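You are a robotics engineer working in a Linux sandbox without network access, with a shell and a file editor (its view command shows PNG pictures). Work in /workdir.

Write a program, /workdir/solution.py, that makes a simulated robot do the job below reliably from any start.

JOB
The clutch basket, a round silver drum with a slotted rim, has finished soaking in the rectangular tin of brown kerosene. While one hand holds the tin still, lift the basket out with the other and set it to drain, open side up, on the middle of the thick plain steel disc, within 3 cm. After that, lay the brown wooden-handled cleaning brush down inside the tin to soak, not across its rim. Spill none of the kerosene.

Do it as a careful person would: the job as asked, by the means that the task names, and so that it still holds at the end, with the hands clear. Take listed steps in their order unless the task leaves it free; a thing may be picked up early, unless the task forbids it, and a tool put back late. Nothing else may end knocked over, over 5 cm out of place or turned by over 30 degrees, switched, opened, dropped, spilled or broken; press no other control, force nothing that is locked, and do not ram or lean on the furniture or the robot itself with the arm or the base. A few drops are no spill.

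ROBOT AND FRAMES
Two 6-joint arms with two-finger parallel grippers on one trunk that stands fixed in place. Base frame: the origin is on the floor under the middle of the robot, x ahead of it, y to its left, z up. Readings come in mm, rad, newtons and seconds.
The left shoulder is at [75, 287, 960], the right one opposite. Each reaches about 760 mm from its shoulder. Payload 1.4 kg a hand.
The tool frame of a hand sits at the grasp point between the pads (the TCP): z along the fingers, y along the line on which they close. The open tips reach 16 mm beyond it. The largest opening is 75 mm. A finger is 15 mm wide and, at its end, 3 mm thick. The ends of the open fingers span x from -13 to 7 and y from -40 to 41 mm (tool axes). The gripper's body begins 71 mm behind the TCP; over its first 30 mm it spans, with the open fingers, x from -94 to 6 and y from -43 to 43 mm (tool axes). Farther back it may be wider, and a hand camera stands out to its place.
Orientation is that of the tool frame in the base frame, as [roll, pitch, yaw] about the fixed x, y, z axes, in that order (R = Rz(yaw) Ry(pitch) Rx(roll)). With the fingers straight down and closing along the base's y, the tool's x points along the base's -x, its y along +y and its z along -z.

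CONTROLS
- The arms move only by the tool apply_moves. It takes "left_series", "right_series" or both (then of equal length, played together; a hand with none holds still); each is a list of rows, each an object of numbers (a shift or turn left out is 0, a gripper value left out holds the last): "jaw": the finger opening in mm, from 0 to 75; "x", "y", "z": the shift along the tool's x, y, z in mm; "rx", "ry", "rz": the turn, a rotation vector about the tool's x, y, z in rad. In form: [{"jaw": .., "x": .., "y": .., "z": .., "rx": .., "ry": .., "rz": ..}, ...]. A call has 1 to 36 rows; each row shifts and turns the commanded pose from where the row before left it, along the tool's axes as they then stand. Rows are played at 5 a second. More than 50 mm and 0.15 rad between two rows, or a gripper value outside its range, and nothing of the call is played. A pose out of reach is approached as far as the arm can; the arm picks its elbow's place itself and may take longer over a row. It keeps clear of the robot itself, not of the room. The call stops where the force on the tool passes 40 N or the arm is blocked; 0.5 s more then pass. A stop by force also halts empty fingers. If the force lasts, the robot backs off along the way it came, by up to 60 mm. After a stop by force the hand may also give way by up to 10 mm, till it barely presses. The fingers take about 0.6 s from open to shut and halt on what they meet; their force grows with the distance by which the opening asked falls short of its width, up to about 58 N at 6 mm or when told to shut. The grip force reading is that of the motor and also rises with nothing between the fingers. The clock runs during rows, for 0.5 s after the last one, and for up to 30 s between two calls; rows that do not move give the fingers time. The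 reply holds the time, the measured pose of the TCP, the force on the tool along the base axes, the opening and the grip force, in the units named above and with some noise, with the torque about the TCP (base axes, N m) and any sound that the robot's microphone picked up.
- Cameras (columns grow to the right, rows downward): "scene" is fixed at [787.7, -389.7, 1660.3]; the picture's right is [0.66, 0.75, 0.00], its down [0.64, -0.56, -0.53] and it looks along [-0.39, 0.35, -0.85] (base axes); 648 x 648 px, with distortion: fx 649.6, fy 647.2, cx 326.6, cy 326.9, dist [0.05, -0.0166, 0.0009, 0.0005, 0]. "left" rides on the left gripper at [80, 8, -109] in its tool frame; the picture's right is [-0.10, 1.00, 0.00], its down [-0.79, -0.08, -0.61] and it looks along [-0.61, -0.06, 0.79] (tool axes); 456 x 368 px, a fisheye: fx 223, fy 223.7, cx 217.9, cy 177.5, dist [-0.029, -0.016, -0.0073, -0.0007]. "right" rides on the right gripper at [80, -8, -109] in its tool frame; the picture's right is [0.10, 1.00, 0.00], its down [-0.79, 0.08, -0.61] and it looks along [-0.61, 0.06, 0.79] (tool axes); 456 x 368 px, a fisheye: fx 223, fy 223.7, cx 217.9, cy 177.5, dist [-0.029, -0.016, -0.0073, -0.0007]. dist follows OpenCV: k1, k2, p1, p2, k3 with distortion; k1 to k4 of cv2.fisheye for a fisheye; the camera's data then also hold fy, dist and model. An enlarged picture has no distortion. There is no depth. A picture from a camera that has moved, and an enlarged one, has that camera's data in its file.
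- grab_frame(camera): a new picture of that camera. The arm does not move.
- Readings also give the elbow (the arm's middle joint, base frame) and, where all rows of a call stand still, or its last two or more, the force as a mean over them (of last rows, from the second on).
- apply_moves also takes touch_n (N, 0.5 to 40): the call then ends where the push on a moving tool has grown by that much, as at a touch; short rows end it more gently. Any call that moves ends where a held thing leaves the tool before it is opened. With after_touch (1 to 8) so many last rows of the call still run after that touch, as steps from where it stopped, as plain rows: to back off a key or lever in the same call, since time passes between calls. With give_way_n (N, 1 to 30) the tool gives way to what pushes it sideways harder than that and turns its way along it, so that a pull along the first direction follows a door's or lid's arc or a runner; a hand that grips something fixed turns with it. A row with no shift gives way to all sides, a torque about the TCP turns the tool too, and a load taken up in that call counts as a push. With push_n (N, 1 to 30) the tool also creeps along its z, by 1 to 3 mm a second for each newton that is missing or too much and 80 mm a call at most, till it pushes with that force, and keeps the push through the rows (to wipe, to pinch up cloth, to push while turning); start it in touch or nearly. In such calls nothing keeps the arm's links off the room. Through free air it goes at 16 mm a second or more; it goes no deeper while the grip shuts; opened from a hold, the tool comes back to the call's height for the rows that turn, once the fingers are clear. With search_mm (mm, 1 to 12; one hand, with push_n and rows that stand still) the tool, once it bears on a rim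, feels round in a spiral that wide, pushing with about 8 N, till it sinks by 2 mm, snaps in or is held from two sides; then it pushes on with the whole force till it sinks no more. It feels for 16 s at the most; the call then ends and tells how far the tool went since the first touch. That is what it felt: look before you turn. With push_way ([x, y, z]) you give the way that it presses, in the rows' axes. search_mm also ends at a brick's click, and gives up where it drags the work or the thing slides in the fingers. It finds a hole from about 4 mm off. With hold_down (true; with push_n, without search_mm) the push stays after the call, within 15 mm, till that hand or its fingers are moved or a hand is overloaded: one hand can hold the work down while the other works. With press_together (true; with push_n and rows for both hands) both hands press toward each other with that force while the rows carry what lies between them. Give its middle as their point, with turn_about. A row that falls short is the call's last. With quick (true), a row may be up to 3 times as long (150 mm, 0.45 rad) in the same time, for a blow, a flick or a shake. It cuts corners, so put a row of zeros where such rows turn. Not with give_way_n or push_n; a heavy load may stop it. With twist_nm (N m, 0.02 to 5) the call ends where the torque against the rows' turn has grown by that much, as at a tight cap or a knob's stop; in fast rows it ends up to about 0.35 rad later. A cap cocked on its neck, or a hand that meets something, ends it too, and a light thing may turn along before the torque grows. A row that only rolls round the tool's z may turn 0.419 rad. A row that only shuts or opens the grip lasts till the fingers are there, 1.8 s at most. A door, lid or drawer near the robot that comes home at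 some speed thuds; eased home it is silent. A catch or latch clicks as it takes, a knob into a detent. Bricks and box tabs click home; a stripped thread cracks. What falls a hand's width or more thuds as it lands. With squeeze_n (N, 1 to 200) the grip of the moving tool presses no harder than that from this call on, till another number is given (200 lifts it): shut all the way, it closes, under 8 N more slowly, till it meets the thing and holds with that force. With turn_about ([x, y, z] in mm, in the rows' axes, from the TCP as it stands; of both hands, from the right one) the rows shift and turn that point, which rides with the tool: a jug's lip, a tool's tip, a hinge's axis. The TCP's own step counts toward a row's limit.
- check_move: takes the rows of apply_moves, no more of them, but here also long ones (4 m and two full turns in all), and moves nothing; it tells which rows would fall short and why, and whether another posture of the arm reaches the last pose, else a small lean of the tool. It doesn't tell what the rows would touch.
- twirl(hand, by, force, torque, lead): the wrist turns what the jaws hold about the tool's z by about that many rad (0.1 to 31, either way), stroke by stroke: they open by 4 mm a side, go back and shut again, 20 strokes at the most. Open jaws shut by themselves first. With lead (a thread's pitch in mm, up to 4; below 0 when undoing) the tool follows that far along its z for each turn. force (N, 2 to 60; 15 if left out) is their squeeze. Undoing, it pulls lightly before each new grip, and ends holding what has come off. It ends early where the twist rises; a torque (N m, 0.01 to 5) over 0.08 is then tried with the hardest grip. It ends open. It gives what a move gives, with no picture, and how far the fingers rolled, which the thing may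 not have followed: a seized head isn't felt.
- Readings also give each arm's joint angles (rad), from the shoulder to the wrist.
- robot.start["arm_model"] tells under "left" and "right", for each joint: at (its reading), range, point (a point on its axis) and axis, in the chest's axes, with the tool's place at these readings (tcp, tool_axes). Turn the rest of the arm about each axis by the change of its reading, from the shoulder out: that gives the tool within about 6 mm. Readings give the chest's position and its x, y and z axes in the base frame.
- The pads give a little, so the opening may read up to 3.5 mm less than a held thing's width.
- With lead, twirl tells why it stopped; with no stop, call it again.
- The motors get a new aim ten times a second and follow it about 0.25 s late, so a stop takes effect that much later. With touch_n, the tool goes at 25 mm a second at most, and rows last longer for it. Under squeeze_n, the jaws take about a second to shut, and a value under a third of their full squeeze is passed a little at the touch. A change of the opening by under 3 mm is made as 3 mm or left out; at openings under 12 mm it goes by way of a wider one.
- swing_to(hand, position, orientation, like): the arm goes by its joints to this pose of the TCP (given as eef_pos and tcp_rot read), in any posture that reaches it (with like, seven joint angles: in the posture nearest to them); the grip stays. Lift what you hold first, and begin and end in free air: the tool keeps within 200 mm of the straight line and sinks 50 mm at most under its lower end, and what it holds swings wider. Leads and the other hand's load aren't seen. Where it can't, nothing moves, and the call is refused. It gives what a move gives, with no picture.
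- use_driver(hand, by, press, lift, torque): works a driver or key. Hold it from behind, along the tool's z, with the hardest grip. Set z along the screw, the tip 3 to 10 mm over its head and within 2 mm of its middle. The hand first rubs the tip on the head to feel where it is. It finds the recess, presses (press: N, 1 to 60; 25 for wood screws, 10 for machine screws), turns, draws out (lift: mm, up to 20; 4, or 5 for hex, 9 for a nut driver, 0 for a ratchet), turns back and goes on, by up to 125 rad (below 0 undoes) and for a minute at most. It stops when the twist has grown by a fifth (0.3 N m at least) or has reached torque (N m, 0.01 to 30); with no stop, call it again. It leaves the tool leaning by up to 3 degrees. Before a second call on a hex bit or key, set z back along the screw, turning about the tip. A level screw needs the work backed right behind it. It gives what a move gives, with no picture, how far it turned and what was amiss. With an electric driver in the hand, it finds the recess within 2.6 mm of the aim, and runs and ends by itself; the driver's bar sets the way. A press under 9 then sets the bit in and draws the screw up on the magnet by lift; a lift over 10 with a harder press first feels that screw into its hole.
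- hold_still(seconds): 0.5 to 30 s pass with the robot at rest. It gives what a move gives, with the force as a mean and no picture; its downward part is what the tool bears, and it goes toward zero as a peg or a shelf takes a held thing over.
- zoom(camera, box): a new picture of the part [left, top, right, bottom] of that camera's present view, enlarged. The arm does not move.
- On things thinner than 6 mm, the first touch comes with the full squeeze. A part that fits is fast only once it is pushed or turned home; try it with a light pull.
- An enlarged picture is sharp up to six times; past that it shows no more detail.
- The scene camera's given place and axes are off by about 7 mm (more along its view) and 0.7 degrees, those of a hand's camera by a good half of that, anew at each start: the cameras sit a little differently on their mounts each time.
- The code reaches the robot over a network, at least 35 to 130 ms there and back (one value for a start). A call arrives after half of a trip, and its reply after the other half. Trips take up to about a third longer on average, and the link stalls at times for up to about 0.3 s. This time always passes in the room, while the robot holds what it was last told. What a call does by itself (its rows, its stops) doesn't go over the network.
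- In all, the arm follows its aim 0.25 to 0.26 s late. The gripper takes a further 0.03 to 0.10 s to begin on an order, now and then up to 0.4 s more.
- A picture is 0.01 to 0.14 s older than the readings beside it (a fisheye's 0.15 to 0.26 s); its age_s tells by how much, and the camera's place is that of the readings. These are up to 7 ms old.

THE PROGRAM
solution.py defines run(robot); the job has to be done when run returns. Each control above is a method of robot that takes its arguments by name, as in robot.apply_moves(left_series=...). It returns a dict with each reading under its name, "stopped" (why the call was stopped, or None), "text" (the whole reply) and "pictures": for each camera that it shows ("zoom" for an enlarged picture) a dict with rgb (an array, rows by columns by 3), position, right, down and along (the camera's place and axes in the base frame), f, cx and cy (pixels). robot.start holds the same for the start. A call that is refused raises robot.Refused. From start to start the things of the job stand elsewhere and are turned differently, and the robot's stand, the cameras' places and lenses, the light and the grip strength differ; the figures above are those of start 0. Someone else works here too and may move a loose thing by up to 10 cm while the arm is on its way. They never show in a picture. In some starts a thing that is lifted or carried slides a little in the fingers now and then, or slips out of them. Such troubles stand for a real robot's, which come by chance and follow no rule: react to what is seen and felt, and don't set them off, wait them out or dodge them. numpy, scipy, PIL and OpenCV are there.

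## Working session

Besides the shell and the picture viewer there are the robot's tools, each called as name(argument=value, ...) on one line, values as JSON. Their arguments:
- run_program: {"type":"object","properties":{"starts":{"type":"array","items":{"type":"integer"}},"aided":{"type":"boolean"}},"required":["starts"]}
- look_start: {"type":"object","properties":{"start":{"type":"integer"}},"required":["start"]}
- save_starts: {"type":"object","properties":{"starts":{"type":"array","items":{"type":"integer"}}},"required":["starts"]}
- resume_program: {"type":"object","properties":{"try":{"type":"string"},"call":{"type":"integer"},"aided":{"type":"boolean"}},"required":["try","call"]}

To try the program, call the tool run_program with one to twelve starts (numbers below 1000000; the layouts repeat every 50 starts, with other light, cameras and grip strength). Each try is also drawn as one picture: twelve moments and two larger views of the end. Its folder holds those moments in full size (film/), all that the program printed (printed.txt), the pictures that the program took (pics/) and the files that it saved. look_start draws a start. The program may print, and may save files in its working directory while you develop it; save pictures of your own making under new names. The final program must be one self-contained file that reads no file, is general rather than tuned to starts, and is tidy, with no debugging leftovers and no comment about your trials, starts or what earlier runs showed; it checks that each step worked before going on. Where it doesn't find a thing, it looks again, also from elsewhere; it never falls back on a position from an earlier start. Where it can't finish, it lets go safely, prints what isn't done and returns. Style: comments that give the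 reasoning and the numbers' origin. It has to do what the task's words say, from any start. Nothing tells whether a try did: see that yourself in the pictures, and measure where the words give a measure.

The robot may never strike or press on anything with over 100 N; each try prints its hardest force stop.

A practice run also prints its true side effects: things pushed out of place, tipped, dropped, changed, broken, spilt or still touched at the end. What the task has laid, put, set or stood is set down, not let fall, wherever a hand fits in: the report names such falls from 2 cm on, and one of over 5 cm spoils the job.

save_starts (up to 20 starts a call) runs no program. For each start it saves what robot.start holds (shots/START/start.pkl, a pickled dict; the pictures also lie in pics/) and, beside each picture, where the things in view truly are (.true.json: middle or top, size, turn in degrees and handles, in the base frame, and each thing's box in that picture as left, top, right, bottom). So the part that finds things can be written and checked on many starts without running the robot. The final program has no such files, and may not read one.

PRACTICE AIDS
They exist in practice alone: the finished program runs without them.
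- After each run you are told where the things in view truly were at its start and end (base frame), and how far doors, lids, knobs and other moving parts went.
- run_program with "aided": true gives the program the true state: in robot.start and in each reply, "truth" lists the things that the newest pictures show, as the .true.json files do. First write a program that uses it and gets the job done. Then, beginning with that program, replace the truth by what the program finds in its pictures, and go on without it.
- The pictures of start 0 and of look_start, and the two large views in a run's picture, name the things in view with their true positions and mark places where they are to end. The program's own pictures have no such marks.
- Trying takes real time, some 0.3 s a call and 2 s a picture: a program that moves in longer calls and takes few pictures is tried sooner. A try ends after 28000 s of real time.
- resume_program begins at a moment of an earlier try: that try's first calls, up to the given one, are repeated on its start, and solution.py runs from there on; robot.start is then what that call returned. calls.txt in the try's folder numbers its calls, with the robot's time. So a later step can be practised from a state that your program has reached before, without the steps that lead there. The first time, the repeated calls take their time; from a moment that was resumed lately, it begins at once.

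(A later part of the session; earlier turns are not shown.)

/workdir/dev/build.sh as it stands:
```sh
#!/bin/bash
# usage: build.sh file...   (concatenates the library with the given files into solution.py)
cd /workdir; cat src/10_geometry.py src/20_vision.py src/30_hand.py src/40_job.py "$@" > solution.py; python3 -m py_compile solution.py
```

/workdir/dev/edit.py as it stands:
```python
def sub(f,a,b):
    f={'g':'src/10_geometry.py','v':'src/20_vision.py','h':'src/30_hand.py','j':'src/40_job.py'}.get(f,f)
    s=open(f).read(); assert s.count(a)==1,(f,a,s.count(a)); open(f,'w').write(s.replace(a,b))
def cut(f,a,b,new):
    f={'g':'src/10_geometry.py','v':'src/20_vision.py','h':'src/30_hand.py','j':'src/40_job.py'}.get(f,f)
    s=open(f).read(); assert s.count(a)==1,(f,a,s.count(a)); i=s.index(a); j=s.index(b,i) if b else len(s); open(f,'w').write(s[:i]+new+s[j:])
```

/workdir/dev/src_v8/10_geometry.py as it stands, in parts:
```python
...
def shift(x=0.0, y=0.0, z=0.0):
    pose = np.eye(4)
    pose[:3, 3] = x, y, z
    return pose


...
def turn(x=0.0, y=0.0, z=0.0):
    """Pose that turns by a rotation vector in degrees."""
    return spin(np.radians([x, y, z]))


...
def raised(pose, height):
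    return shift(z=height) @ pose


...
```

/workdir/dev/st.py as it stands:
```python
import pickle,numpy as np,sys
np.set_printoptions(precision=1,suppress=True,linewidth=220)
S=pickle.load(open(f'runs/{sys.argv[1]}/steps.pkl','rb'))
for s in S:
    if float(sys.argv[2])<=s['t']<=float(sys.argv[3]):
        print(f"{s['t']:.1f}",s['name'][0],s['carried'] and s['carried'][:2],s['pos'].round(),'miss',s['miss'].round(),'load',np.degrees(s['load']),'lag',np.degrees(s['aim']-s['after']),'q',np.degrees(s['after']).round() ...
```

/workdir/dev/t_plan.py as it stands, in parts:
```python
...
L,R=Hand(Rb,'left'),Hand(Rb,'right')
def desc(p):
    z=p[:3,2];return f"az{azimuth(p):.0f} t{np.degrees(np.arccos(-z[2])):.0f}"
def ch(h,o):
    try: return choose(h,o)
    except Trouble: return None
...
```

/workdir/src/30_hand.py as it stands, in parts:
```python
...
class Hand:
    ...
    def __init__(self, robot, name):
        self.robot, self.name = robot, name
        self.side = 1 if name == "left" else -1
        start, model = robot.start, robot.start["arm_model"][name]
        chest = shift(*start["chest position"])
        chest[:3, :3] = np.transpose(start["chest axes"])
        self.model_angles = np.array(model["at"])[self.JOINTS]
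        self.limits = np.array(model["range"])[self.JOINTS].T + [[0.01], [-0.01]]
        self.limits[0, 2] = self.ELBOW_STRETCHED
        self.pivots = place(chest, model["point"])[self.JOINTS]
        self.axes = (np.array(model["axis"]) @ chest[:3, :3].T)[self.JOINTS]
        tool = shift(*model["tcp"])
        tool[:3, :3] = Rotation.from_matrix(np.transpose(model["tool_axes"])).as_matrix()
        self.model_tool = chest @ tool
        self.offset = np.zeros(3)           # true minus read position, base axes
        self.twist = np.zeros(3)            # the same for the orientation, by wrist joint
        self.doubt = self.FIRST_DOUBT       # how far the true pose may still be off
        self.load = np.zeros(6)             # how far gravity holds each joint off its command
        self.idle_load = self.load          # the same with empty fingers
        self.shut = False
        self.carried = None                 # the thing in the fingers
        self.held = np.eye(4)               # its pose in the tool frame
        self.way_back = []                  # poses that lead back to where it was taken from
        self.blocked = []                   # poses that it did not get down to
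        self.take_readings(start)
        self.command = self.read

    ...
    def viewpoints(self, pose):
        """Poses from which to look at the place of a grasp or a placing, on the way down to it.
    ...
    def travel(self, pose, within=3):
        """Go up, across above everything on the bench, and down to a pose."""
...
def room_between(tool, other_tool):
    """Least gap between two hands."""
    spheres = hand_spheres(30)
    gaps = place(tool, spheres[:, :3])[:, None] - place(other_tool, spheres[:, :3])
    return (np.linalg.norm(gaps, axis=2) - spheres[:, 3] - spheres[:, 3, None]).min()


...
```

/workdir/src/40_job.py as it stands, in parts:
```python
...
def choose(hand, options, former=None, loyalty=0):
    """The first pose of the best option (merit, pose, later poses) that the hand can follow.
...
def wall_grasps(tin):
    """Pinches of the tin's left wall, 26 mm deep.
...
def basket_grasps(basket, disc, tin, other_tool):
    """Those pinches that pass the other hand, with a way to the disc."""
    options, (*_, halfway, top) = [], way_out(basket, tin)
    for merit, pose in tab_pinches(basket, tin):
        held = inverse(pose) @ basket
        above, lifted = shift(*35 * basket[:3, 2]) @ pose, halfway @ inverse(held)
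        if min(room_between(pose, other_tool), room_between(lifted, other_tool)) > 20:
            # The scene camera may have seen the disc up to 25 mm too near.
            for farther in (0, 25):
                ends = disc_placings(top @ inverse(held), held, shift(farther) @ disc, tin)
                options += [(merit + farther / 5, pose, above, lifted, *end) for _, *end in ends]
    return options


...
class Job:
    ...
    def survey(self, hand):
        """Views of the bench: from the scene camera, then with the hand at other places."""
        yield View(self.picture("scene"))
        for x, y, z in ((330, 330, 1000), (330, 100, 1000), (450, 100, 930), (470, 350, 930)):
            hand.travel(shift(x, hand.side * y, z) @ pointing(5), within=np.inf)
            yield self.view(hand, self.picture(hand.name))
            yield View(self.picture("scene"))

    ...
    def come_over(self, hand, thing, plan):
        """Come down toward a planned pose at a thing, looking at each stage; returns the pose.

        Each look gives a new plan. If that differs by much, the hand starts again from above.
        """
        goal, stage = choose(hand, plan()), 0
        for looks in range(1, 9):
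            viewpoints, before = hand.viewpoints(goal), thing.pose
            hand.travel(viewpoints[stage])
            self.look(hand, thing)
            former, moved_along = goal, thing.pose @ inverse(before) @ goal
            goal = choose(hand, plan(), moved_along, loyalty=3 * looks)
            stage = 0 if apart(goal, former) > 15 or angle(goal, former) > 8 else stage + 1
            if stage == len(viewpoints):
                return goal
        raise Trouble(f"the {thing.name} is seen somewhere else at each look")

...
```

```bash
cd /workdir && dev/build.sh && cat dev/lib.py | head -20; cat > dev/x.py <<'E'
from t_plan import *
for x,y in itertools.product((510,560,610),(-30,20,70)):
    tin=shift(x,y,835);disc=shift(x+50,y-274,786);w=choose(L,wall_grasps(tin));out=[]
    for yaw in (0,5,10,15,20,25):
        basket=raised(tin,-28)@turn(z=yaw)
        g=ch(R,basket_grasps(basket,disc,tin,w))
        if g is None: out.append('NONE');continue
        vs=R.viewpoints(g)
        out.append(f"{desc(g)} "+'/'.join(f'{room_between(p,w):.0f}' for p in (*vs,g)))
    print(x,y,desc(w),' | '.join(out))
E
python3 dev/x.py
```

```text
import sys,pickle,time,json,glob,os
from PIL import Image
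exec(''.join(open(f'/workdir/src/{f}.py').read() for f in('10_geometry','20_vision','30_hand','40_job')))
np.set_printoptions(precision=1,suppress=True,linewidth=170)
def load(f):
    c=json.load(open(f.replace('.png','.json')))
    c={k:(np.array(v) if isinstance(v,list) else v) for k,v in c.items()}
    c['rgb']=np.array(Image.open(f).convert('RGB'));return c
def draw(v,shape,pose,im=None,col=(0,255,0),k=1):
    im=cv2.resize(v.picture['rgb'],None,fx=k,fy=k,interpolation=cv2.INTER_CUBIC) if im is None else im
    for p in (v.project(place(pose,shape.points))+.5)*k-.5: cv2.circle(im,(int(round(p[0])),int(round(p[1]))),0,col,-1)
    return im
510 -30 az-0 t37 az-15 t26 63/64/68 | az-10 t26 71/72/73 | az-5 t26 77/76/77 | az0 t26 81/80/81 | az-25 t26 47/42/50 | az-20 t26 55/53/60
510 20 az-0 t37 az-15 t26 63/64/68 | az-10 t26 71/72/73 | az-5 t26 77/76/77 | az0 t26 81/80/81 | az-25 t26 47/42/50 | az-20 t26 55/53/60
510 70 az-0 t37 az-15 t26 63/64/68 | az-10 t26 71/72/73 | az-5 t26 77/76/77 | az0 t26 81/80/81 | az-25 t29 45/42/52 | az-20 t29 53/53/62
560 -30 az-0 t37 az-15 t26 63/64/68 | az-10 t26 71/72/73 | az-5 t26 77/76/77 | az0 t26 81/80/81 | az-25 t26 47/42/50 | az-20 t26 55/53/60
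560 20 az-0 t37 az-15 t29 61/64/68 | az-10 t29 69/70/73 | az-5 t29 77/75/77 | az0 t29 82/79/82 | az-25 t32 42/42/55 | az-20 t32 50/53/62
560 70 az-0 t37 az-15 t41 56/60/64 | az-10 t38 67/67/72 | az-5 t38 76/73/77 | az0 t38 83/79/83 | az5 t38 87/80/84 | az-20 t41 46/53/53
610 -30 az-0 t37 az-15 t38 57/61/66 | az-10 t38 67/67/72 | az-5 t38 76/73/77 | az0 t38 83/79/83 | az-25 t38 38/42/47 | az-20 t38 47/53/57
610 20 az-0 t37 az-15 t44 55/59/61 | az-10 t41 66/66/71 | az-5 t41 76/73/77 | az0 t41 83/79/82 | az5 t41 89/80/82 | az-20 t41 46/53/53
610 70 az-0 t37 az-15 t47 54/63/60 | az-10 t50 64/65/69 | az-5 t47 75/72/76 | az0 t44 85/79/80 | az5 t44 92/80/81 | az10 t47 98/83/81
```

View /workdir/runs/036_start21/film.png

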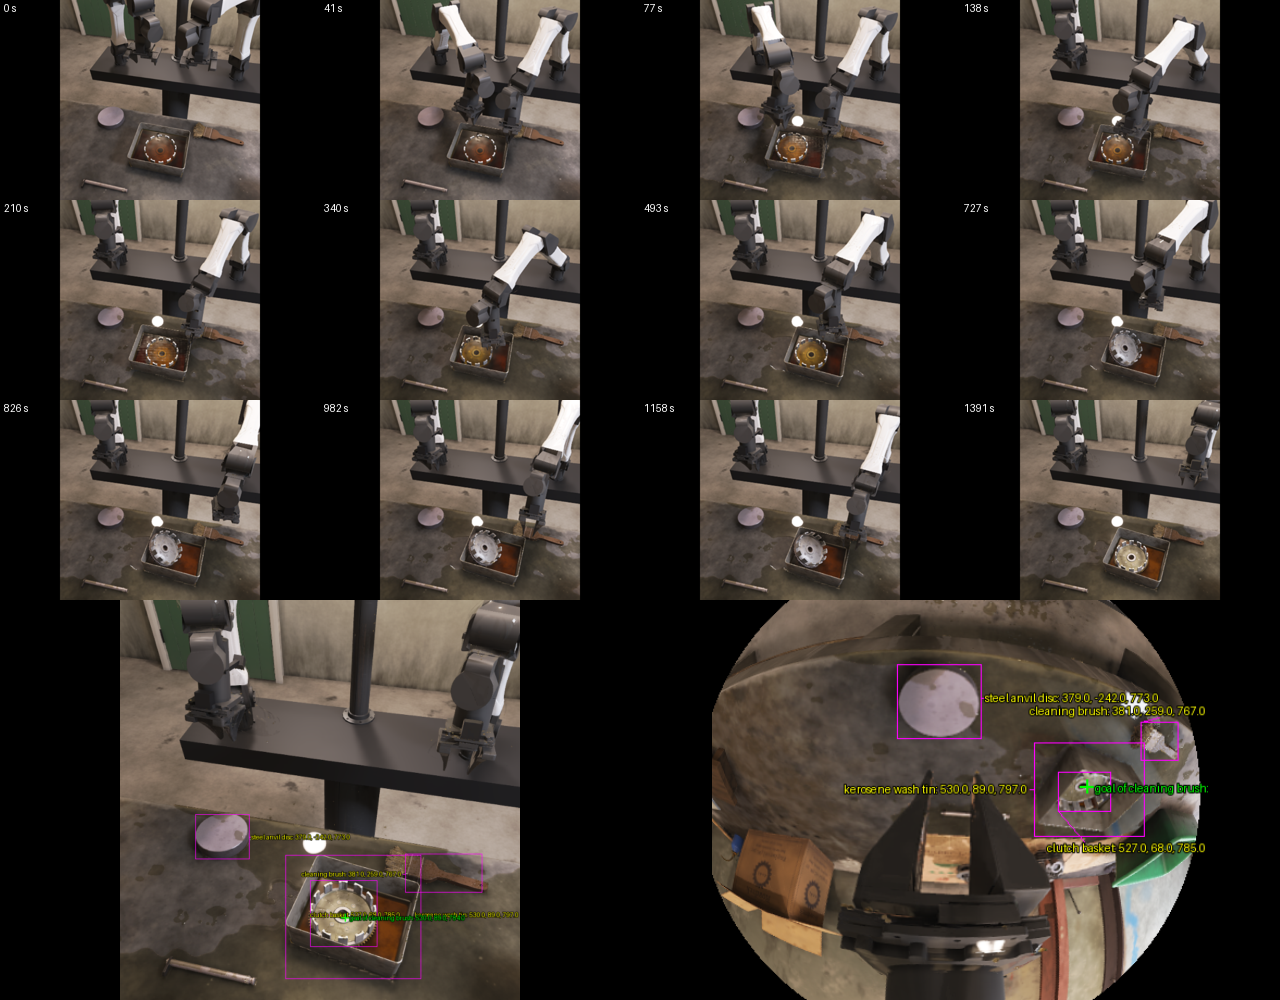

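```bash
cd /workdir && cat runs/036_start21/printed.txt; awk '$4!="apply_moves"{printf "%s:%d%s ", $1, $2, substr($4,1,1)}' runs/036_start21/calls.txt | fold -w 200; echo; ls runs/036_start21/pics | grep png | sed 's/.png//; s/_right/r/; s/_left/l/; s/_scene/s/' | tr '\n' ' '
```

```text
4 drops
1:0g 2:1g 3:2g 6:7g 9:15g 13:19g 20:32g 22:40g 26:45g 46:71h 52:78s 53:78g 59:93s 60:94g 63:97g 66:106g 79:130g 82:140s 83:140g 87:150g 90:153g 104:177g 109:189g 112:198g 119:215g 122:225g 139:252h 14
5:258s 146:258g 152:274s 153:274g 157:279g 160:288g 173:310g 176:319s 177:319g 180:322g 184:332g 199:357g 202:366s 203:366g 206:374g 209:382g 222:404g 224:412s 228:416g 231:425g 240:443s 241:443g 244:
447g 247:457g 261:481g 264:494s 265:494g 268:506g 271:518g 284:543g 288:557g 291:560g 298:581g 304:597g 327:631h 333:641s 334:642g 336:655g 338:675g 339:690g 345:707s 346:707g 349:712g 351:727g 353:74
6g 355:762s 358:765s 359:765g 360:775g 363:792g 365:806g 367:826g 369:844s 372:847s 373:847g 374:856g 377:872g 379:887g 381:903g 383:921s 385:923s 386:923g 389:939g 393:953g 402:972s 403:972g 406:983g
 408:997g 410:1016g 416:1043g 422:1060g 438:1091g 442:1110g 444:1118g 450:1134g 454:1147g 463:1171g 468:1185s 469:1185g 472:1189g 475:1201g 493:1232g 496:1241s 497:1241g 500:1254g 503:1267g 515:1288g 
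519:1298g 522:1301g 531:1321g 534:1330g 555:1365h 561:1373s 562:1373g 
000l 000r 000s 001s 002s 003s 006l 010l 015l 024r 027r 031r 064r 073l 077l 081l 097l 102l 107l 110l 126l 132l 136l 144r 148r 174r 182l 186l 190l 204l 209l 212l 216l 232l 237l 240l 243l 257l 264l 267l 278l 281l 284l 299l 304l 307l 310l 324l 329l 332l 339r 346r 377r 379r 382r 383s 390l 393l 396l 398l 405l 406s 409l 411l 414l 420l 421s 424l 426l 429l 434s 437l 441l 451l 455l 457l 459l 466l 472l 489l 493l 495l 501l 505l 515r 521l 524l 527l 546l 550l 553l 556l 569l 573l 576l 585r 588r 617r 
```

```bash
cd /workdir && cp -r src dev/src_v9 && cat > /tmp/e.py <<'E'
from edit import *
sub('j','''        if min(room_between(pose, other_tool), room_between(lifted, other_tool)) > 20:
''','''        room = min(room_between(tool, other_tool) for tool in (pose, lifted, raised(pose, 100)))
        if room > 20:
            merit += min(room - 55, 0)      # the robot itself may stop wrists that come nearer
''')
sub('j','''            hand.travel(viewpoints[stage])
''','''            try:
                hand.travel(viewpoints[stage])
            except Trouble:
                hand.blocked.append(goal)
                raise
''')
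sub('j','((330, 330, 1000), (330, 100, 1000), (450, 100, 930), (470, 350, 930))','((470, 350, 930), (450, 100, 930), (330, 330, 1000), (330, 100, 1000))')
sub('h','# poses that it did not get down to','# poses that it did not get to')
E
PYTHONPATH=dev python3 /tmp/e.py && python3 dev/x.py
```

```text
510 -30 az-0 t37 az-15 t26 63/64/68 | az-10 t26 71/72/73 | az-5 t26 77/76/77 | az0 t26 81/80/81 | az5 t26 84/81/85 | az-20 t26 55/53/60
510 20 az-0 t37 az-15 t26 63/64/68 | az-10 t26 71/72/73 | az-5 t26 77/76/77 | az0 t26 81/80/81 | az5 t26 84/81/85 | az-20 t26 55/53/60
510 70 az-0 t37 az-15 t26 63/64/68 | az-10 t26 71/72/73 | az-5 t26 77/76/77 | az0 t26 81/80/81 | az5 t26 84/81/85 | az-20 t29 53/53/62
560 -30 az-0 t37 az-15 t26 63/64/68 | az-10 t26 71/72/73 | az-5 t26 77/76/77 | az0 t26 81/80/81 | az5 t26 84/81/85 | az-20 t26 55/53/60
560 20 az-0 t37 az-15 t29 61/64/68 | az-10 t29 69/70/73 | az-5 t29 77/75/77 | az0 t29 82/79/82 | az5 t29 85/80/85 | az-20 t32 50/53/62
560 70 az-0 t37 az-15 t41 56/60/64 | az-10 t38 67/67/72 | az-5 t38 76/73/77 | az0 t38 83/79/83 | az5 t38 87/80/84 | az-20 t41 46/53/53
610 -30 az-0 t37 az-15 t38 57/61/66 | az-10 t38 67/67/72 | az-5 t38 76/73/77 | az0 t38 83/79/83 | az5 t38 87/80/84 | az-20 t38 47/53/57
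610 20 az-0 t37 az-15 t44 55/59/61 | az-10 t41 66/66/71 | az-5 t41 76/73/77 | az0 t41 83/79/82 | az5 t41 89/80/82 | az-20 t41 46/53/53
610 70 az-0 t37 az-15 t47 54/63/60 | az-10 t50 64/65/69 | az-5 t47 75/72/76 | az0 t44 85/79/80 | az5 t44 92/80/81 | az10 t47 98/83/81
```

```bash
cd /workdir && sed -i 's/merit += min(room - 55, 0)  /merit += min(room - 60, 0)  /' src/40_job.py && sed -i "s|for p in (\*vs,g)))|for p in (*vs,g))+f' r{room_round(g,30,tin):.0f}')|; s/for yaw in (0,5,10,15,20,25)/for yaw in (0,20,23,25,27)/" dev/x.py && python3 dev/x.py
```

```text
510 -30 az-0 t37 az-15 t26 63/64/68 r15 | az5 t26 84/81/85 r9 | az8 t26 86/81/85 r9 | az-20 t26 55/53/60 r16 | az-18 t26 58/57/64 r16
510 20 az-0 t37 az-15 t26 63/64/68 r15 | az5 t26 84/81/85 r9 | az8 t26 86/81/85 r9 | az-20 t26 55/53/60 r16 | az-18 t26 58/57/64 r16
510 70 az-0 t37 az-15 t26 63/64/68 r15 | az5 t26 84/81/85 r9 | az-22 t29 49/48/58 r17 | az-20 t29 53/53/62 r17 | az-18 t26 58/57/64 r16
560 -30 az-0 t37 az-15 t26 63/64/68 r15 | az5 t26 84/81/85 r9 | az8 t26 86/81/85 r9 | az-20 t26 55/53/60 r16 | az-18 t26 58/57/64 r16
560 20 az-0 t37 az-15 t29 61/64/68 r16 | az5 t29 85/80/85 r9 | az-22 t32 47/49/60 r18 | az-20 t32 50/53/62 r18 | az-18 t29 56/57/65 r16
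560 70 az-0 t37 az-15 t41 56/60/64 r16 | az5 t38 87/80/84 r8 | az8 t38 90/81/83 r7 | az-20 t35 48/56/61 r19 | az-18 t38 51/58/61 r17
610 -30 az-0 t37 az-15 t38 57/61/66 r18 | az5 t38 87/80/84 r8 | az8 t38 90/81/83 r7 | az-20 t35 49/53/61 r19 | az-18 t38 51/58/61 r17
610 20 az-0 t37 az-15 t44 55/59/61 r12 | az5 t41 89/80/82 r8 | az8 t41 91/81/82 r6 | az10 t41 93/81/82 r6 | az-18 t41 50/56/57 r13
610 70 az-0 t37 az-15 t47 54/63/60 r9 | az5 t44 92/80/81 r8 | az8 t47 97/82/81 r5 | az10 t47 98/83/81 r5 | az12 t47 99/83/81 r5
```

```bash
cd /workdir && awk 'length>100' src/*.py; dev/build.sh dev/wrap.py
```

```text
(no output)
```

run_program(starts=[3,213,263,119,11,5,7,21,31,57,74,153], aided=true)

```text
start 3: the program ran to its end; ended at 294 s after 199 calls; force stops 0; side effects: none; picture: runs/038_start3/film.png
truly, at the start (base frame, mm): clutch basket middle [610.0, 70.0, 785.0], turned -90.0 degrees; kerosene wash tin middle [610.0, 70.0, 797.0], turned -90.0 degrees; steel anvil disc middle [605.0, -290.0, 773.0], turned 153.0 degrees; cleaning brush middle [489.0, 348.0, 767.0], turned -129.0 degrees
truly, at the end (base frame, mm): clutch basket middle [612.0, -289.0, 808.0], turned -100.0 degrees; kerosene wash tin middle [611.0, 69.0, 797.0], turned -90.0 degrees; steel anvil disc middle [605.0, -290.0, 773.0], turned 153.0 degrees; cleaning brush middle [595.0, 88.0, 780.0], turned -58.0 degrees
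truly, parts that move: main bearing ring turns from 0 (shut) to 360 (open) degrees: 0 at the start, 0 to 0 on the way, 0 at the end; lower bearing ring turns from 0 (shut) to 360 (open) degrees: 0 at the start, 0 to 0 on the way, 0 at the end; connecting rod turns from 0 (shut) to 360 (open) degrees: 0 at the start, 0 to 0 on the way, 0 at the end
Trying again: something is in the way of the right hand
Trying again: the left hand stopped short: stopped in row 6 (left hand): the held thing left the tool; the commanded pose is now the measured one
Trying again: the left hand stopped short: stopped in row 6 (left hand): the held thing left the tool; the commanded pose is now the measured one
Trying again: the left hand stopped short: stopped in row 7 (left hand): the held thing left the tool; the commanded pose is now the measured one
Done: the basket drains on the disc and the brush soaks in the tin.

start 213: the program ran to its end; ended at 510 s after 317 calls; force stops 0; side effects: none; picture: runs/038_start213/film.png
truly, at the start (base frame, mm): clutch basket middle [560.0, 70.0, 785.0], turned -90.0 degrees; kerosene wash tin middle [560.0, 70.0, 797.0], turned -90.0 degrees; steel anvil disc middle [615.0, -253.0, 773.0], turned 103.0 degrees; cleaning brush middle [543.0, 459.0, 767.0], turned -102.0 degrees; gear shift shaft middle [739.0, -92.0, 766.0], turned -90.0 degrees
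truly, at the end (base frame, mm): clutch basket middle [617.0, -257.0, 808.0], turned -82.0 degrees; kerosene wash tin middle [559.0, 69.0, 797.0], turned -89.0 degrees; steel anvil disc middle [615.0, -253.0, 773.0], turned 103.0 degrees; cleaning brush middle [539.0, 88.0, 780.0], turned -55.0 degrees
truly, parts that move: main bearing ring turns from 0 (shut) to 360 (open) degrees: 0 at the start, 0 to 0 on the way, 0 at the end; connecting rod turns from 0 (shut) to 360 (open) degrees: 0 at the start, 0 to 0 on the way, 0 at the end
Trying again: the right hand stopped short: stopped in row 3 (right hand): the held thing left the tool; the commanded pose is now the measured one
Trying again: the right hand stopped short: stopped in row 11 (right hand): the held thing left the tool; the commanded pose is now the measured one
Trying again: the left hand stopped short: stopped in row 6 (left hand): the held thing left the tool; the commanded pose is now the measured one
Trying again: something is in the way of the left hand
Trying again: the left hand stopped short: stopped in row 7 (left hand): the held thing left the tool; the commanded pose is now the measured one
Trying again: something is in the way of the left hand
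Trying again: something is in the way of the left hand
Trying again: something is in the way of the left hand
Trying again: the left hand does not reach that far
Trying again: something is in the way of the left hand
Done: the basket drains on the disc and the brush soaks in the tin.

start 263: the program ran to its end; ended at 231 s after 166 calls; force stops 0; side effects: none; picture: runs/038_start263/film.png
truly, at the start (base frame, mm): clutch basket middle [560.0, 70.0, 785.0], turned -90.0 degrees; kerosene wash tin middle [560.0, 70.0, 797.0], turned -90.0 degrees; steel anvil disc middle [615.0, -253.0, 773.0], turned 103.0 degrees; cleaning brush middle [543.0, 458.0, 767.0], turned -102.0 degrees
truly, at the end (base frame, mm): clutch basket middle [610.0, -251.0, 808.0], turned -90.0 degrees; kerosene wash tin middle [560.0, 70.0, 797.0], turned -90.0 degrees; steel anvil disc middle [615.0, -253.0, 773.0], turned 103.0 degrees; cleaning brush middle [545.0, 88.0, 780.0], turned -57.0 degrees
truly, parts that move: main bearing ring turns from 0 (shut) to 360 (open) degrees: 0 at the start, 0 to 0 on the way, 0 at the end; connecting rod turns from 0 (shut) to 360 (open) degrees: 0 at the start, 0 to 0 on the way, 0 at the end
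Done: the basket drains on the disc and the brush soaks in the tin.

start 119: the program ran to its end; ended at 153 s after 97 calls; force stops 0; side effects: none; picture: runs/038_start119/film.png
truly, at the start (base frame, mm): clutch basket middle [610.0, 20.0, 785.0], turned -90.0 degrees; kerosene wash tin middle [610.0, 20.0, 797.0], turned -90.0 degrees; steel anvil disc middle [624.0, -266.0, 773.0], turned 157.0 degrees; cleaning brush middle [514.0, 238.0, 767.0], turned -42.0 degrees
truly, at the end (base frame, mm): clutch basket middle [626.0, -263.0, 808.0], turned -93.0 degrees; kerosene wash tin middle [611.0, 19.0, 797.0], turned -90.0 degrees; steel anvil disc middle [624.0, -266.0, 773.0], turned 157.0 degrees; cleaning brush middle [593.0, 38.0, 780.0], turned -56.0 degrees
truly, parts that move: connecting rod turns from 0 (shut) to 360 (open) degrees: 0 at the start, 0 to 0 on the way, 0 at the end
Done: the basket drains on the disc and the brush soaks in the tin.

start 11: the program ran to its end; ended at 252 s after 179 calls; force stops 0; side effects: none; picture: runs/038_start11/film.png
truly, at the start (base frame, mm): clutch basket middle [510.0, 70.0, 785.0], turned -90.0 degrees; kerosene wash tin middle [510.0, 70.0, 797.0], turned -90.0 degrees; steel anvil disc middle [560.0, -204.0, 773.0], turned -160.0 degrees; cleaning brush middle [499.0, 315.0, 767.0], turned -178.0 degrees
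truly, at the end (base frame, mm): clutch basket middle [558.0, -202.0, 808.0], turned -92.0 degrees; kerosene wash tin middle [510.0, 69.0, 797.0], turned -90.0 degrees; steel anvil disc middle [560.0, -204.0, 773.0], turned -160.0 degrees; cleaning brush middle [492.0, 88.0, 780.0], turned -57.0 degrees
truly, parts that move: connecting rod turns from 0 (shut) to 360 (open) degrees: 0 at the start, 0 to 0 on the way, 0 at the end
Trying again: the left hand stopped short: stopped in row 6 (left hand): the held thing left the tool; the commanded pose is now the measured one
Trying again: the left hand stopped short: stopped in row 6 (left hand): the held thing left the tool; the commanded pose is now the measured one
Done: the basket drains on the disc and the brush soaks in the tin.

start 5: the program ran to its end; ended at 149 s after 99 calls; force stops 0; side effects: none; picture: runs/038_start5/film.png
truly, at the start (base frame, mm): clutch basket middle [560.0, 20.0, 785.0], turned -90.0 degrees; kerosene wash tin middle [560.0, 20.0, 797.0], turned -90.0 degrees; steel anvil disc middle [426.0, -174.0, 773.0], turned 10.0 degrees; cleaning brush middle [499.0, 276.0, 767.0], turned 40.0 degrees
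truly, at the end (base frame, mm): clutch basket middle [426.0, -171.0, 808.0], turned -90.0 degrees; kerosene wash tin middle [561.0, 20.0, 797.0], turned -90.0 degrees; steel anvil disc middle [426.0, -174.0, 773.0], turned 10.0 degrees; cleaning brush middle [543.0, 37.0, 780.0], turned -56.0 degrees
truly, parts that move: connecting rod turns from 0 (shut) to 360 (open) degrees: 0 at the start, 0 to 0 on the way, 0 at the end
Done: the basket drains on the disc and the brush soaks in the tin.

start 7: the program ran to its end; ended at 280 s after 164 calls; force stops 0; side effects: spilled 149 ml or g; something was spilt; picture: runs/038_start7/film.png
truly, at the start (base frame, mm): clutch basket middle [510.0, 20.0, 785.0], turned -90.0 degrees; kerosene wash tin middle [510.0, 20.0, 797.0], turned -90.0 degrees; steel anvil disc middle [484.0, -268.0, 773.0], turned 126.0 degrees; cleaning brush middle [453.0, 388.0, 767.0], turned -71.0 degrees
truly, at the end (base frame, mm): clutch basket middle [480.0, -268.0, 808.0], turned -89.0 degrees; kerosene wash tin middle [515.0, 17.0, 797.0], turned -89.0 degrees; steel anvil disc middle [484.0, -268.0, 773.0], turned 126.0 degrees; cleaning brush middle [497.0, 34.0, 778.0], turned -54.0 degrees
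truly, parts that move: connecting rod turns from 0 (shut) to 360 (open) degrees: 0 at the start, 0 to 0 on the way, 0 at the end
Trying again: the right hand stopped short: stopped in row 4 (right hand): the held thing left the tool; the commanded pose is now the measured one
Done: the basket drains on the disc and the brush soaks in the tin.

start 21: the program ran to its end; ended at 149 s after 102 calls; force stops 0; side effects: none; picture: runs/038_start21/film.png
truly, at the start (base frame, mm): clutch basket middle [510.0, 20.0, 785.0], turned -90.0 degrees; kerosene wash tin middle [510.0, 20.0, 797.0], turned -90.0 degrees; steel anvil disc middle [379.0, -242.0, 773.0], turned 27.0 degrees; cleaning brush middle [378.0, 260.0, 767.0], turned -98.0 degrees
truly, at the end (base frame, mm): clutch basket middle [378.0, -241.0, 808.0], turned -92.0 degrees; kerosene wash tin middle [511.0, 19.0, 797.0], turned -91.0 degrees; steel anvil disc middle [379.0, -242.0, 773.0], turned 27.0 degrees; cleaning brush middle [496.0, 38.0, 780.0], turned -57.0 degrees
truly, parts that move: connecting rod turns from 0 (shut) to 360 (open) degrees: 0 at the start, 0 to 0 on the way, 0 at the end
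Done: the basket drains on the disc and the brush soaks in the tin.

start 31: the program ran to its end; ended at 231 s after 150 calls; force stops 0; side effects: none; picture: runs/038_start31/film.png
truly, at the start (base frame, mm): clutch basket middle [510.0, -30.0, 785.0], turned -90.0 degrees; kerosene wash tin middle [510.0, -30.0, 797.0], turned -90.0 degrees; steel anvil disc middle [531.0, -349.0, 773.0], turned 134.0 degrees; cleaning brush middle [563.0, 196.0, 767.0], turned 141.0 degrees
truly, at the end (base frame, mm): clutch basket middle [527.0, -354.0, 808.0], turned -90.0 degrees; kerosene wash tin middle [511.0, -31.0, 797.0], turned -90.0 degrees; steel anvil disc middle [531.0, -349.0, 773.0], turned 134.0 degrees; cleaning brush middle [495.0, -12.0, 780.0], turned -56.0 degrees
truly, parts that move: main bearing ring turns from 0 (shut) to 360 (open) degrees: 0 at the start, 0 to 0 on the way, 0 at the end; lower bearing ring turns from 0 (shut) to 360 (open) degrees: 0 at the start, 0 to 0 on the way, 0 at the end; connecting rod turns from 0 (shut) to 360 (open) degrees: 0 at the start, 0 to 0 on the way, 0 at the end
Done: the basket drains on the disc and the brush soaks in the tin.

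start 57: the program ran to its end; ended at 141 s after 94 calls; force stops 0; side effects: none; picture: runs/038_start57/film.png
truly, at the start (base frame, mm): clutch basket middle [510.0, 20.0, 785.0], turned -90.0 degrees; kerosene wash tin middle [510.0, 20.0, 797.0], turned -90.0 degrees; steel anvil disc middle [484.0, -268.0, 773.0], turned 126.0 degrees; cleaning brush middle [453.0, 388.0, 767.0], turned -71.0 degrees
truly, at the end (base frame, mm): clutch basket middle [486.0, -268.0, 808.0], turned -91.0 degrees; kerosene wash tin middle [510.0, 19.0, 797.0], turned -90.0 degrees; steel anvil disc middle [484.0, -268.0, 773.0], turned 126.0 degrees; cleaning brush middle [494.0, 37.0, 780.0], turned -55.0 degrees
truly, parts that move: connecting rod turns from 0 (shut) to 360 (open) degrees: 0 at the start, 0 to 0 on the way, 0 at the end
Done: the basket drains on the disc and the brush soaks in the tin.

start 74: the program ran to its end; ended at 234 s after 153 calls; force stops 0; side effects: none; picture: runs/038_start74/film.png
truly, at the start (base frame, mm): clutch basket middle [510.0, 70.0, 785.0], turned -90.0 degrees; kerosene wash tin middle [510.0, 70.0, 797.0], turned -90.0 degrees; steel anvil disc middle [567.0, -153.0, 773.0], turned -134.0 degrees; cleaning brush middle [431.0, 424.0, 767.0], turned -106.0 degrees
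truly, at the end (base frame, mm): clutch basket middle [564.0, -159.0, 808.0], turned -92.0 degrees; kerosene wash tin middle [511.0, 69.0, 797.0], turned -90.0 degrees; steel anvil disc middle [567.0, -153.0, 773.0], turned -134.0 degrees; cleaning brush middle [493.0, 88.0, 780.0], turned -55.0 degrees
truly, parts that move: main bearing ring turns from 0 (shut) to 360 (open) degrees: 0 at the start, 0 to 0 on the way, 0 at the end; connecting rod turns from 0 (shut) to 360 (open) degrees: 0 at the start, 0 to 0 on the way, 0 at the end; lower bearing ring turns from 0 (shut) to 360 (open) degrees: 0 at the start, 0 to 0 on the way, 0 at the end
Trying again: the right hand stopped short: stopped in row 2 (right hand): the held thing left the tool; the commanded pose is now the measured one
Trying again: the left hand stopped short: stopped in row 7 (left hand): the held thing left the tool; the commanded pose is now the measured one
Done: the basket drains on the disc and the brush soaks in the tin.

start 153: the program ran to its end; ended at 210 s after 130 calls; force stops 0; side effects: none; picture: runs/038_start153/film.png
truly, at the start (base frame, mm): clutch basket middle [610.0, 70.0, 785.0], turned -90.0 degrees; kerosene wash tin middle [610.0, 70.0, 797.0], turned -90.0 degrees; steel anvil disc middle [605.0, -290.0, 773.0], turned 153.0 degrees; cleaning brush middle [489.0, 348.0, 767.0], turned -129.0 degrees
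truly, at the end (base frame, mm): clutch basket middle [605.0, -287.0, 808.0], turned -93.0 degrees; kerosene wash tin middle [610.0, 70.0, 797.0], turned -90.0 degrees; steel anvil disc middle [605.0, -290.0, 773.0], turned 153.0 degrees; cleaning brush middle [596.0, 88.0, 780.0], turned -57.0 degrees
truly, parts that move: connecting rod turns from 0 (shut) to 360 (open) degrees: 0 at the start, 0 to 0 on the way, 0 at the end
Done: the basket drains on the disc and the brush soaks in the tin.
```

```bash
cd /workdir; sed -n '/right grip/,+14p' runs/038_start7/log.txt | head -40 | cut -c1-210; python3 dev/st.py 038_start7 50 75 2>&1 | tail -22 | cut -c1-200
```

```text
 52.9 right grip 5.4
 57.1 right MISS [492.7 -39.7 814.8] az-17 t26 [-5.6 -4.1 -3.2 -1.1  1.6  0.3] [-0.2 -1.9 -0.9 -1.2 -0.   0.1]
 63.5   ! play the right hand stopped short: stopped in row 4 (right hand): the held thing left the tool; the commanded pose is now the measured one
 63.5   ! move the right hand stopped short: stopped in row 4 (right hand): the held thing left the tool; the commanded pose is now the measured one
 65.8 right release [508.1 -36.1 911.5] az-18 t30
 67.7 right anchor [ 0.  0. -0.  0.  0.  0.] [-0.5  0.  -1.3 -0.1  0.   0.1]
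 67.7 #10 spot tin right m0.46 [506.9  20.9 835. ] y-2 p-0 r0 hand [ 0.3 -0.1  1.3  0.5 -0.2 -0.1] T[511.0, 18.0, 797.0] y-90.0 s0
 67.7 #11 spot tin right m0.54 [500.8  23.9 835. ] y-3 p-0 r0 hand [ 16.3  -6.9 -20.5  -0.8  -0.1  -2.1] T[511.0, 18.0, 797.0] y-90.0 s0
 67.7 #12 spot basket right m0.67 [511.6  -5.9 807. ] y-10 p-0 r0 hand [ 0.   0.1 -2.1 -0.1 -0.2 -0. ] T[512.0, -9.0, 785.0] y-97.0 s0
 80.8 left release [463.1 125.4 824.3] az-2 t37
 84.5 left anchor [ 0.   0.  -0.4  0.4  0.   0. ] [-1.3  1.2 -7.7  0.3  0.6 -0. ]
 84.5 #13 spot tin left m0.60 [506.5  21.2 835. ] y-3 p-0 r0 hand [ 0.2 -0.  -1.   0.2  0.1 -0. ] T[511.0, 18.0, 797.0] y-90.0 s0
 86.7 left plan [505.9  54.5 800.4] az5 t26
 88.4 #14 spot tin left m0.50 [509.1  22.6 835. ] y-3 p-0 r0 hand [-0.2 -0.1 -0.2  0.4 -0.4 -0. ] T[511.0, 18.0, 797.0] y-90.0 s0
 88.4 #15 spot tin left m0.55 [508.2  23.5 835. ] y-4 p-0 r0 hand [-2.7 -3.6 -0.1  2.1 -2.4  0.6] T[511.0, 18.0, 797.0] y-90.0 s0
176.8 right grip 5.4
180.9 right MISS [504.2 -41.8 813.7] az-16 t26 [-5.7 -3.8 -4.3 -0.8  1.3 -0.1] [-0.  -2.1 -0.2 -0.3 -0.  -0. ]
190.4 right plan [ 448.3 -323.   825.8] az-16 t26
198.5 #32 held basket m0.30 [ 466.  -262.8  904.1] y-1 p-1 r-0 slid [-0.2 -0.  -0.8 -0.6 -0.4  0.1] open 5.4 T[466.0, -268.0, 884.0] y-89.0 s1
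198.5 #33 spot disc right m0.58 [ 483.  -263.2  786. ] y-1 p-0 r0 hand [-0.1 -0.1  0.3  0.1  0.2  0. ] T[484.0, -268.0, 773.0] y126.0 s0
202.0 right lowered [ 460.6 -321.6  856.2] az-16 t25 [ 1.9 -0.8  0.3 -0.1 -0.1  0.1]
203.2 right lowered [ 460.6 -321.6  836.2] az-16 t25 [-0.2  0.1 -1.4  0.   0.1 -0.1]
206.5 right touch -1.0 [ 1.3  0.  -1.   0.1 -0.2 -0.1]
209.7 right release [ 460.9 -323.1  824.9] az-16 t26
211.3 right MISS [ 460.9 -323.1  864.9] az-16 t26 [-3.   0.9 -5.5  0.3  1.   0.1] [ 0.  -0.4  0.1  0.1 -0.  -0. ]
212.8 #34 spot basket right m0.64 [ 478.8 -262.   829. ] y-1 p-0 r0 hand [ 0.  -0.   1.5  0.5 -0.1  0. ] T[480.0, -268.0, 808.0] y-89.0 s0
212.8 #35 spot disc right m0.00 [ 488.8 -239.5  786. ] y-2 p-0 r0 hand [0. 0. 0. 0. 0. 0.] T[484.0, -268.0, 773.0] y126.0 s0
217.8 left release [464.5 128.6 821.5] az-1 t37
220.7 left anchor [ 0.  -0.  -0.2  0.1  0.   0. ] [-1.3  1.1 -7.3  0.3  0.7  0. ]
220.7 #36 spot tin left m0.55 [517.3  19.7 835. ] y-2 p-0 r0 hand [ 1.  -0.1  4.2  0.  -0.6  0.3] T[515.0, 17.0, 797.0] y-89.0 s0
50.5 r None [494. -37. 795.] miss [ 0.  1.  8.  0. -0.  0.] load [-0.2  0.3  0.2 -0.3 -0.  -0.2] lag [-0.2  1.8  0.8 -1.5  0.1  0.2] q [ 33.  53.  69.  41. 107.  46.]
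51.7 r None [494. -37. 805.] miss [-1. -1.  0. -0.  0.  0.] load [-0.2  0.3  0.2 -0.3 -0.  -0.2] lag [-0.2  0.9 -0.3 -0.   0.2  0.3] q [ 33.  53.  69.  41. 107.  46.]
54.1 r ba [493. -40. 815.] miss [ 1.  1. -9.  0. -0.  0.] load [-0.2  0.3  0.2 -0.3 -0.  -0.2] lag [-0.3 -1.1 -0.7  1.5 -0.  -0.4] q [ 33.  53.  69.  42. 107.  46.]
55.1 r ba [493. -40. 815.] miss [-4. -2. -7. -1.  1. -0.] load [-0.2 -0.5 -0.3  1.1 -0.  -0.2] lag [-0.2 -1.7 -1.   1.3  0.2 -0.1] q [ 33.  53.  69.  43. 108.  46.]
56.1 r ba [493. -40. 815.] miss [-5. -3. -5. -1.  1.  0.] load [-0.2 -1.1 -0.7  1.1 -0.  -0.2] lag [-0.2 -2.1 -1.3  0.1  0.1 -0.1] q [ 33.  53.  69.  44. 108.  46.]
57.1 r ba [493. -40. 815.] miss [-6. -4. -3. -1.  2.  0.] load [-0.2 -1.5 -0.9  0.4 -0.  -0.2] lag [-0.2 -2.5 -1.  -1.5 -0.   0.4] q [ 33.  53.  68.  45. 108.  46.]
58.3 r ba [492. -42. 830.] miss [-6. -5. -7. -1.  2. -0.] load [-0.2 -1.9 -0.9 -1.2 -0.   0.1] lag [-0.3 -3.4 -0.9 -2.4 -0.3  0.5] q [ 33.  52.  68.  47. 108.  46.]
59.4 r ba [492. -42. 830.] miss [-2. -2. -0. -0.  0.  0.] load [-0.2 -2.8 -0.9 -2.1 -0.   0.2] lag [-0.1 -3.1 -1.1 -2.5 -0.5  0.6] q [ 33.  50.  69.  45. 108.  46.]
60.8 r ba [491. -46. 854.] miss [-8. -4. -8. -1.  1.  0.] load [-0.2 -2.8 -0.9 -2.1 -0.2  0.3] lag [-0.5 -3.6 -2.5 -2.2 -0.7  0.2] q [ 32.  48.  68.  49. 108.  46.]
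62.0 r ba [491. -46. 854.] miss [ 0. -1.  3. -0.  0.  0.] load [-0.3 -3.  -2.2 -2.1 -0.4  0.3] lag [-0.4 -3.6 -1.9 -3.4 -0.7  0.8] q [ 32.  48.  66.  50. 107.  45.]
64.5 r None [508. -36. 912.] miss [-0. -1. -1. -0.  0. -0.] load [-0.2  0.1  0.1 -0.3 -0.  -0.1] lag [-0.2  0.1  0.  -0.3 -0.1 -0. ] q [ 32.  45.  61.  52. 107.  46.]
66.8 r None [508. -36. 911.] miss [ 0. -0.  0. -0.  0. -0.] load [-0.2  0.1  0.1 -0.3 -0.  -0.1] lag [-0.1  0.1  0.1 -0.3 -0.  -0. ] q [ 32.  45.  61.  52. 107.  46.]
```

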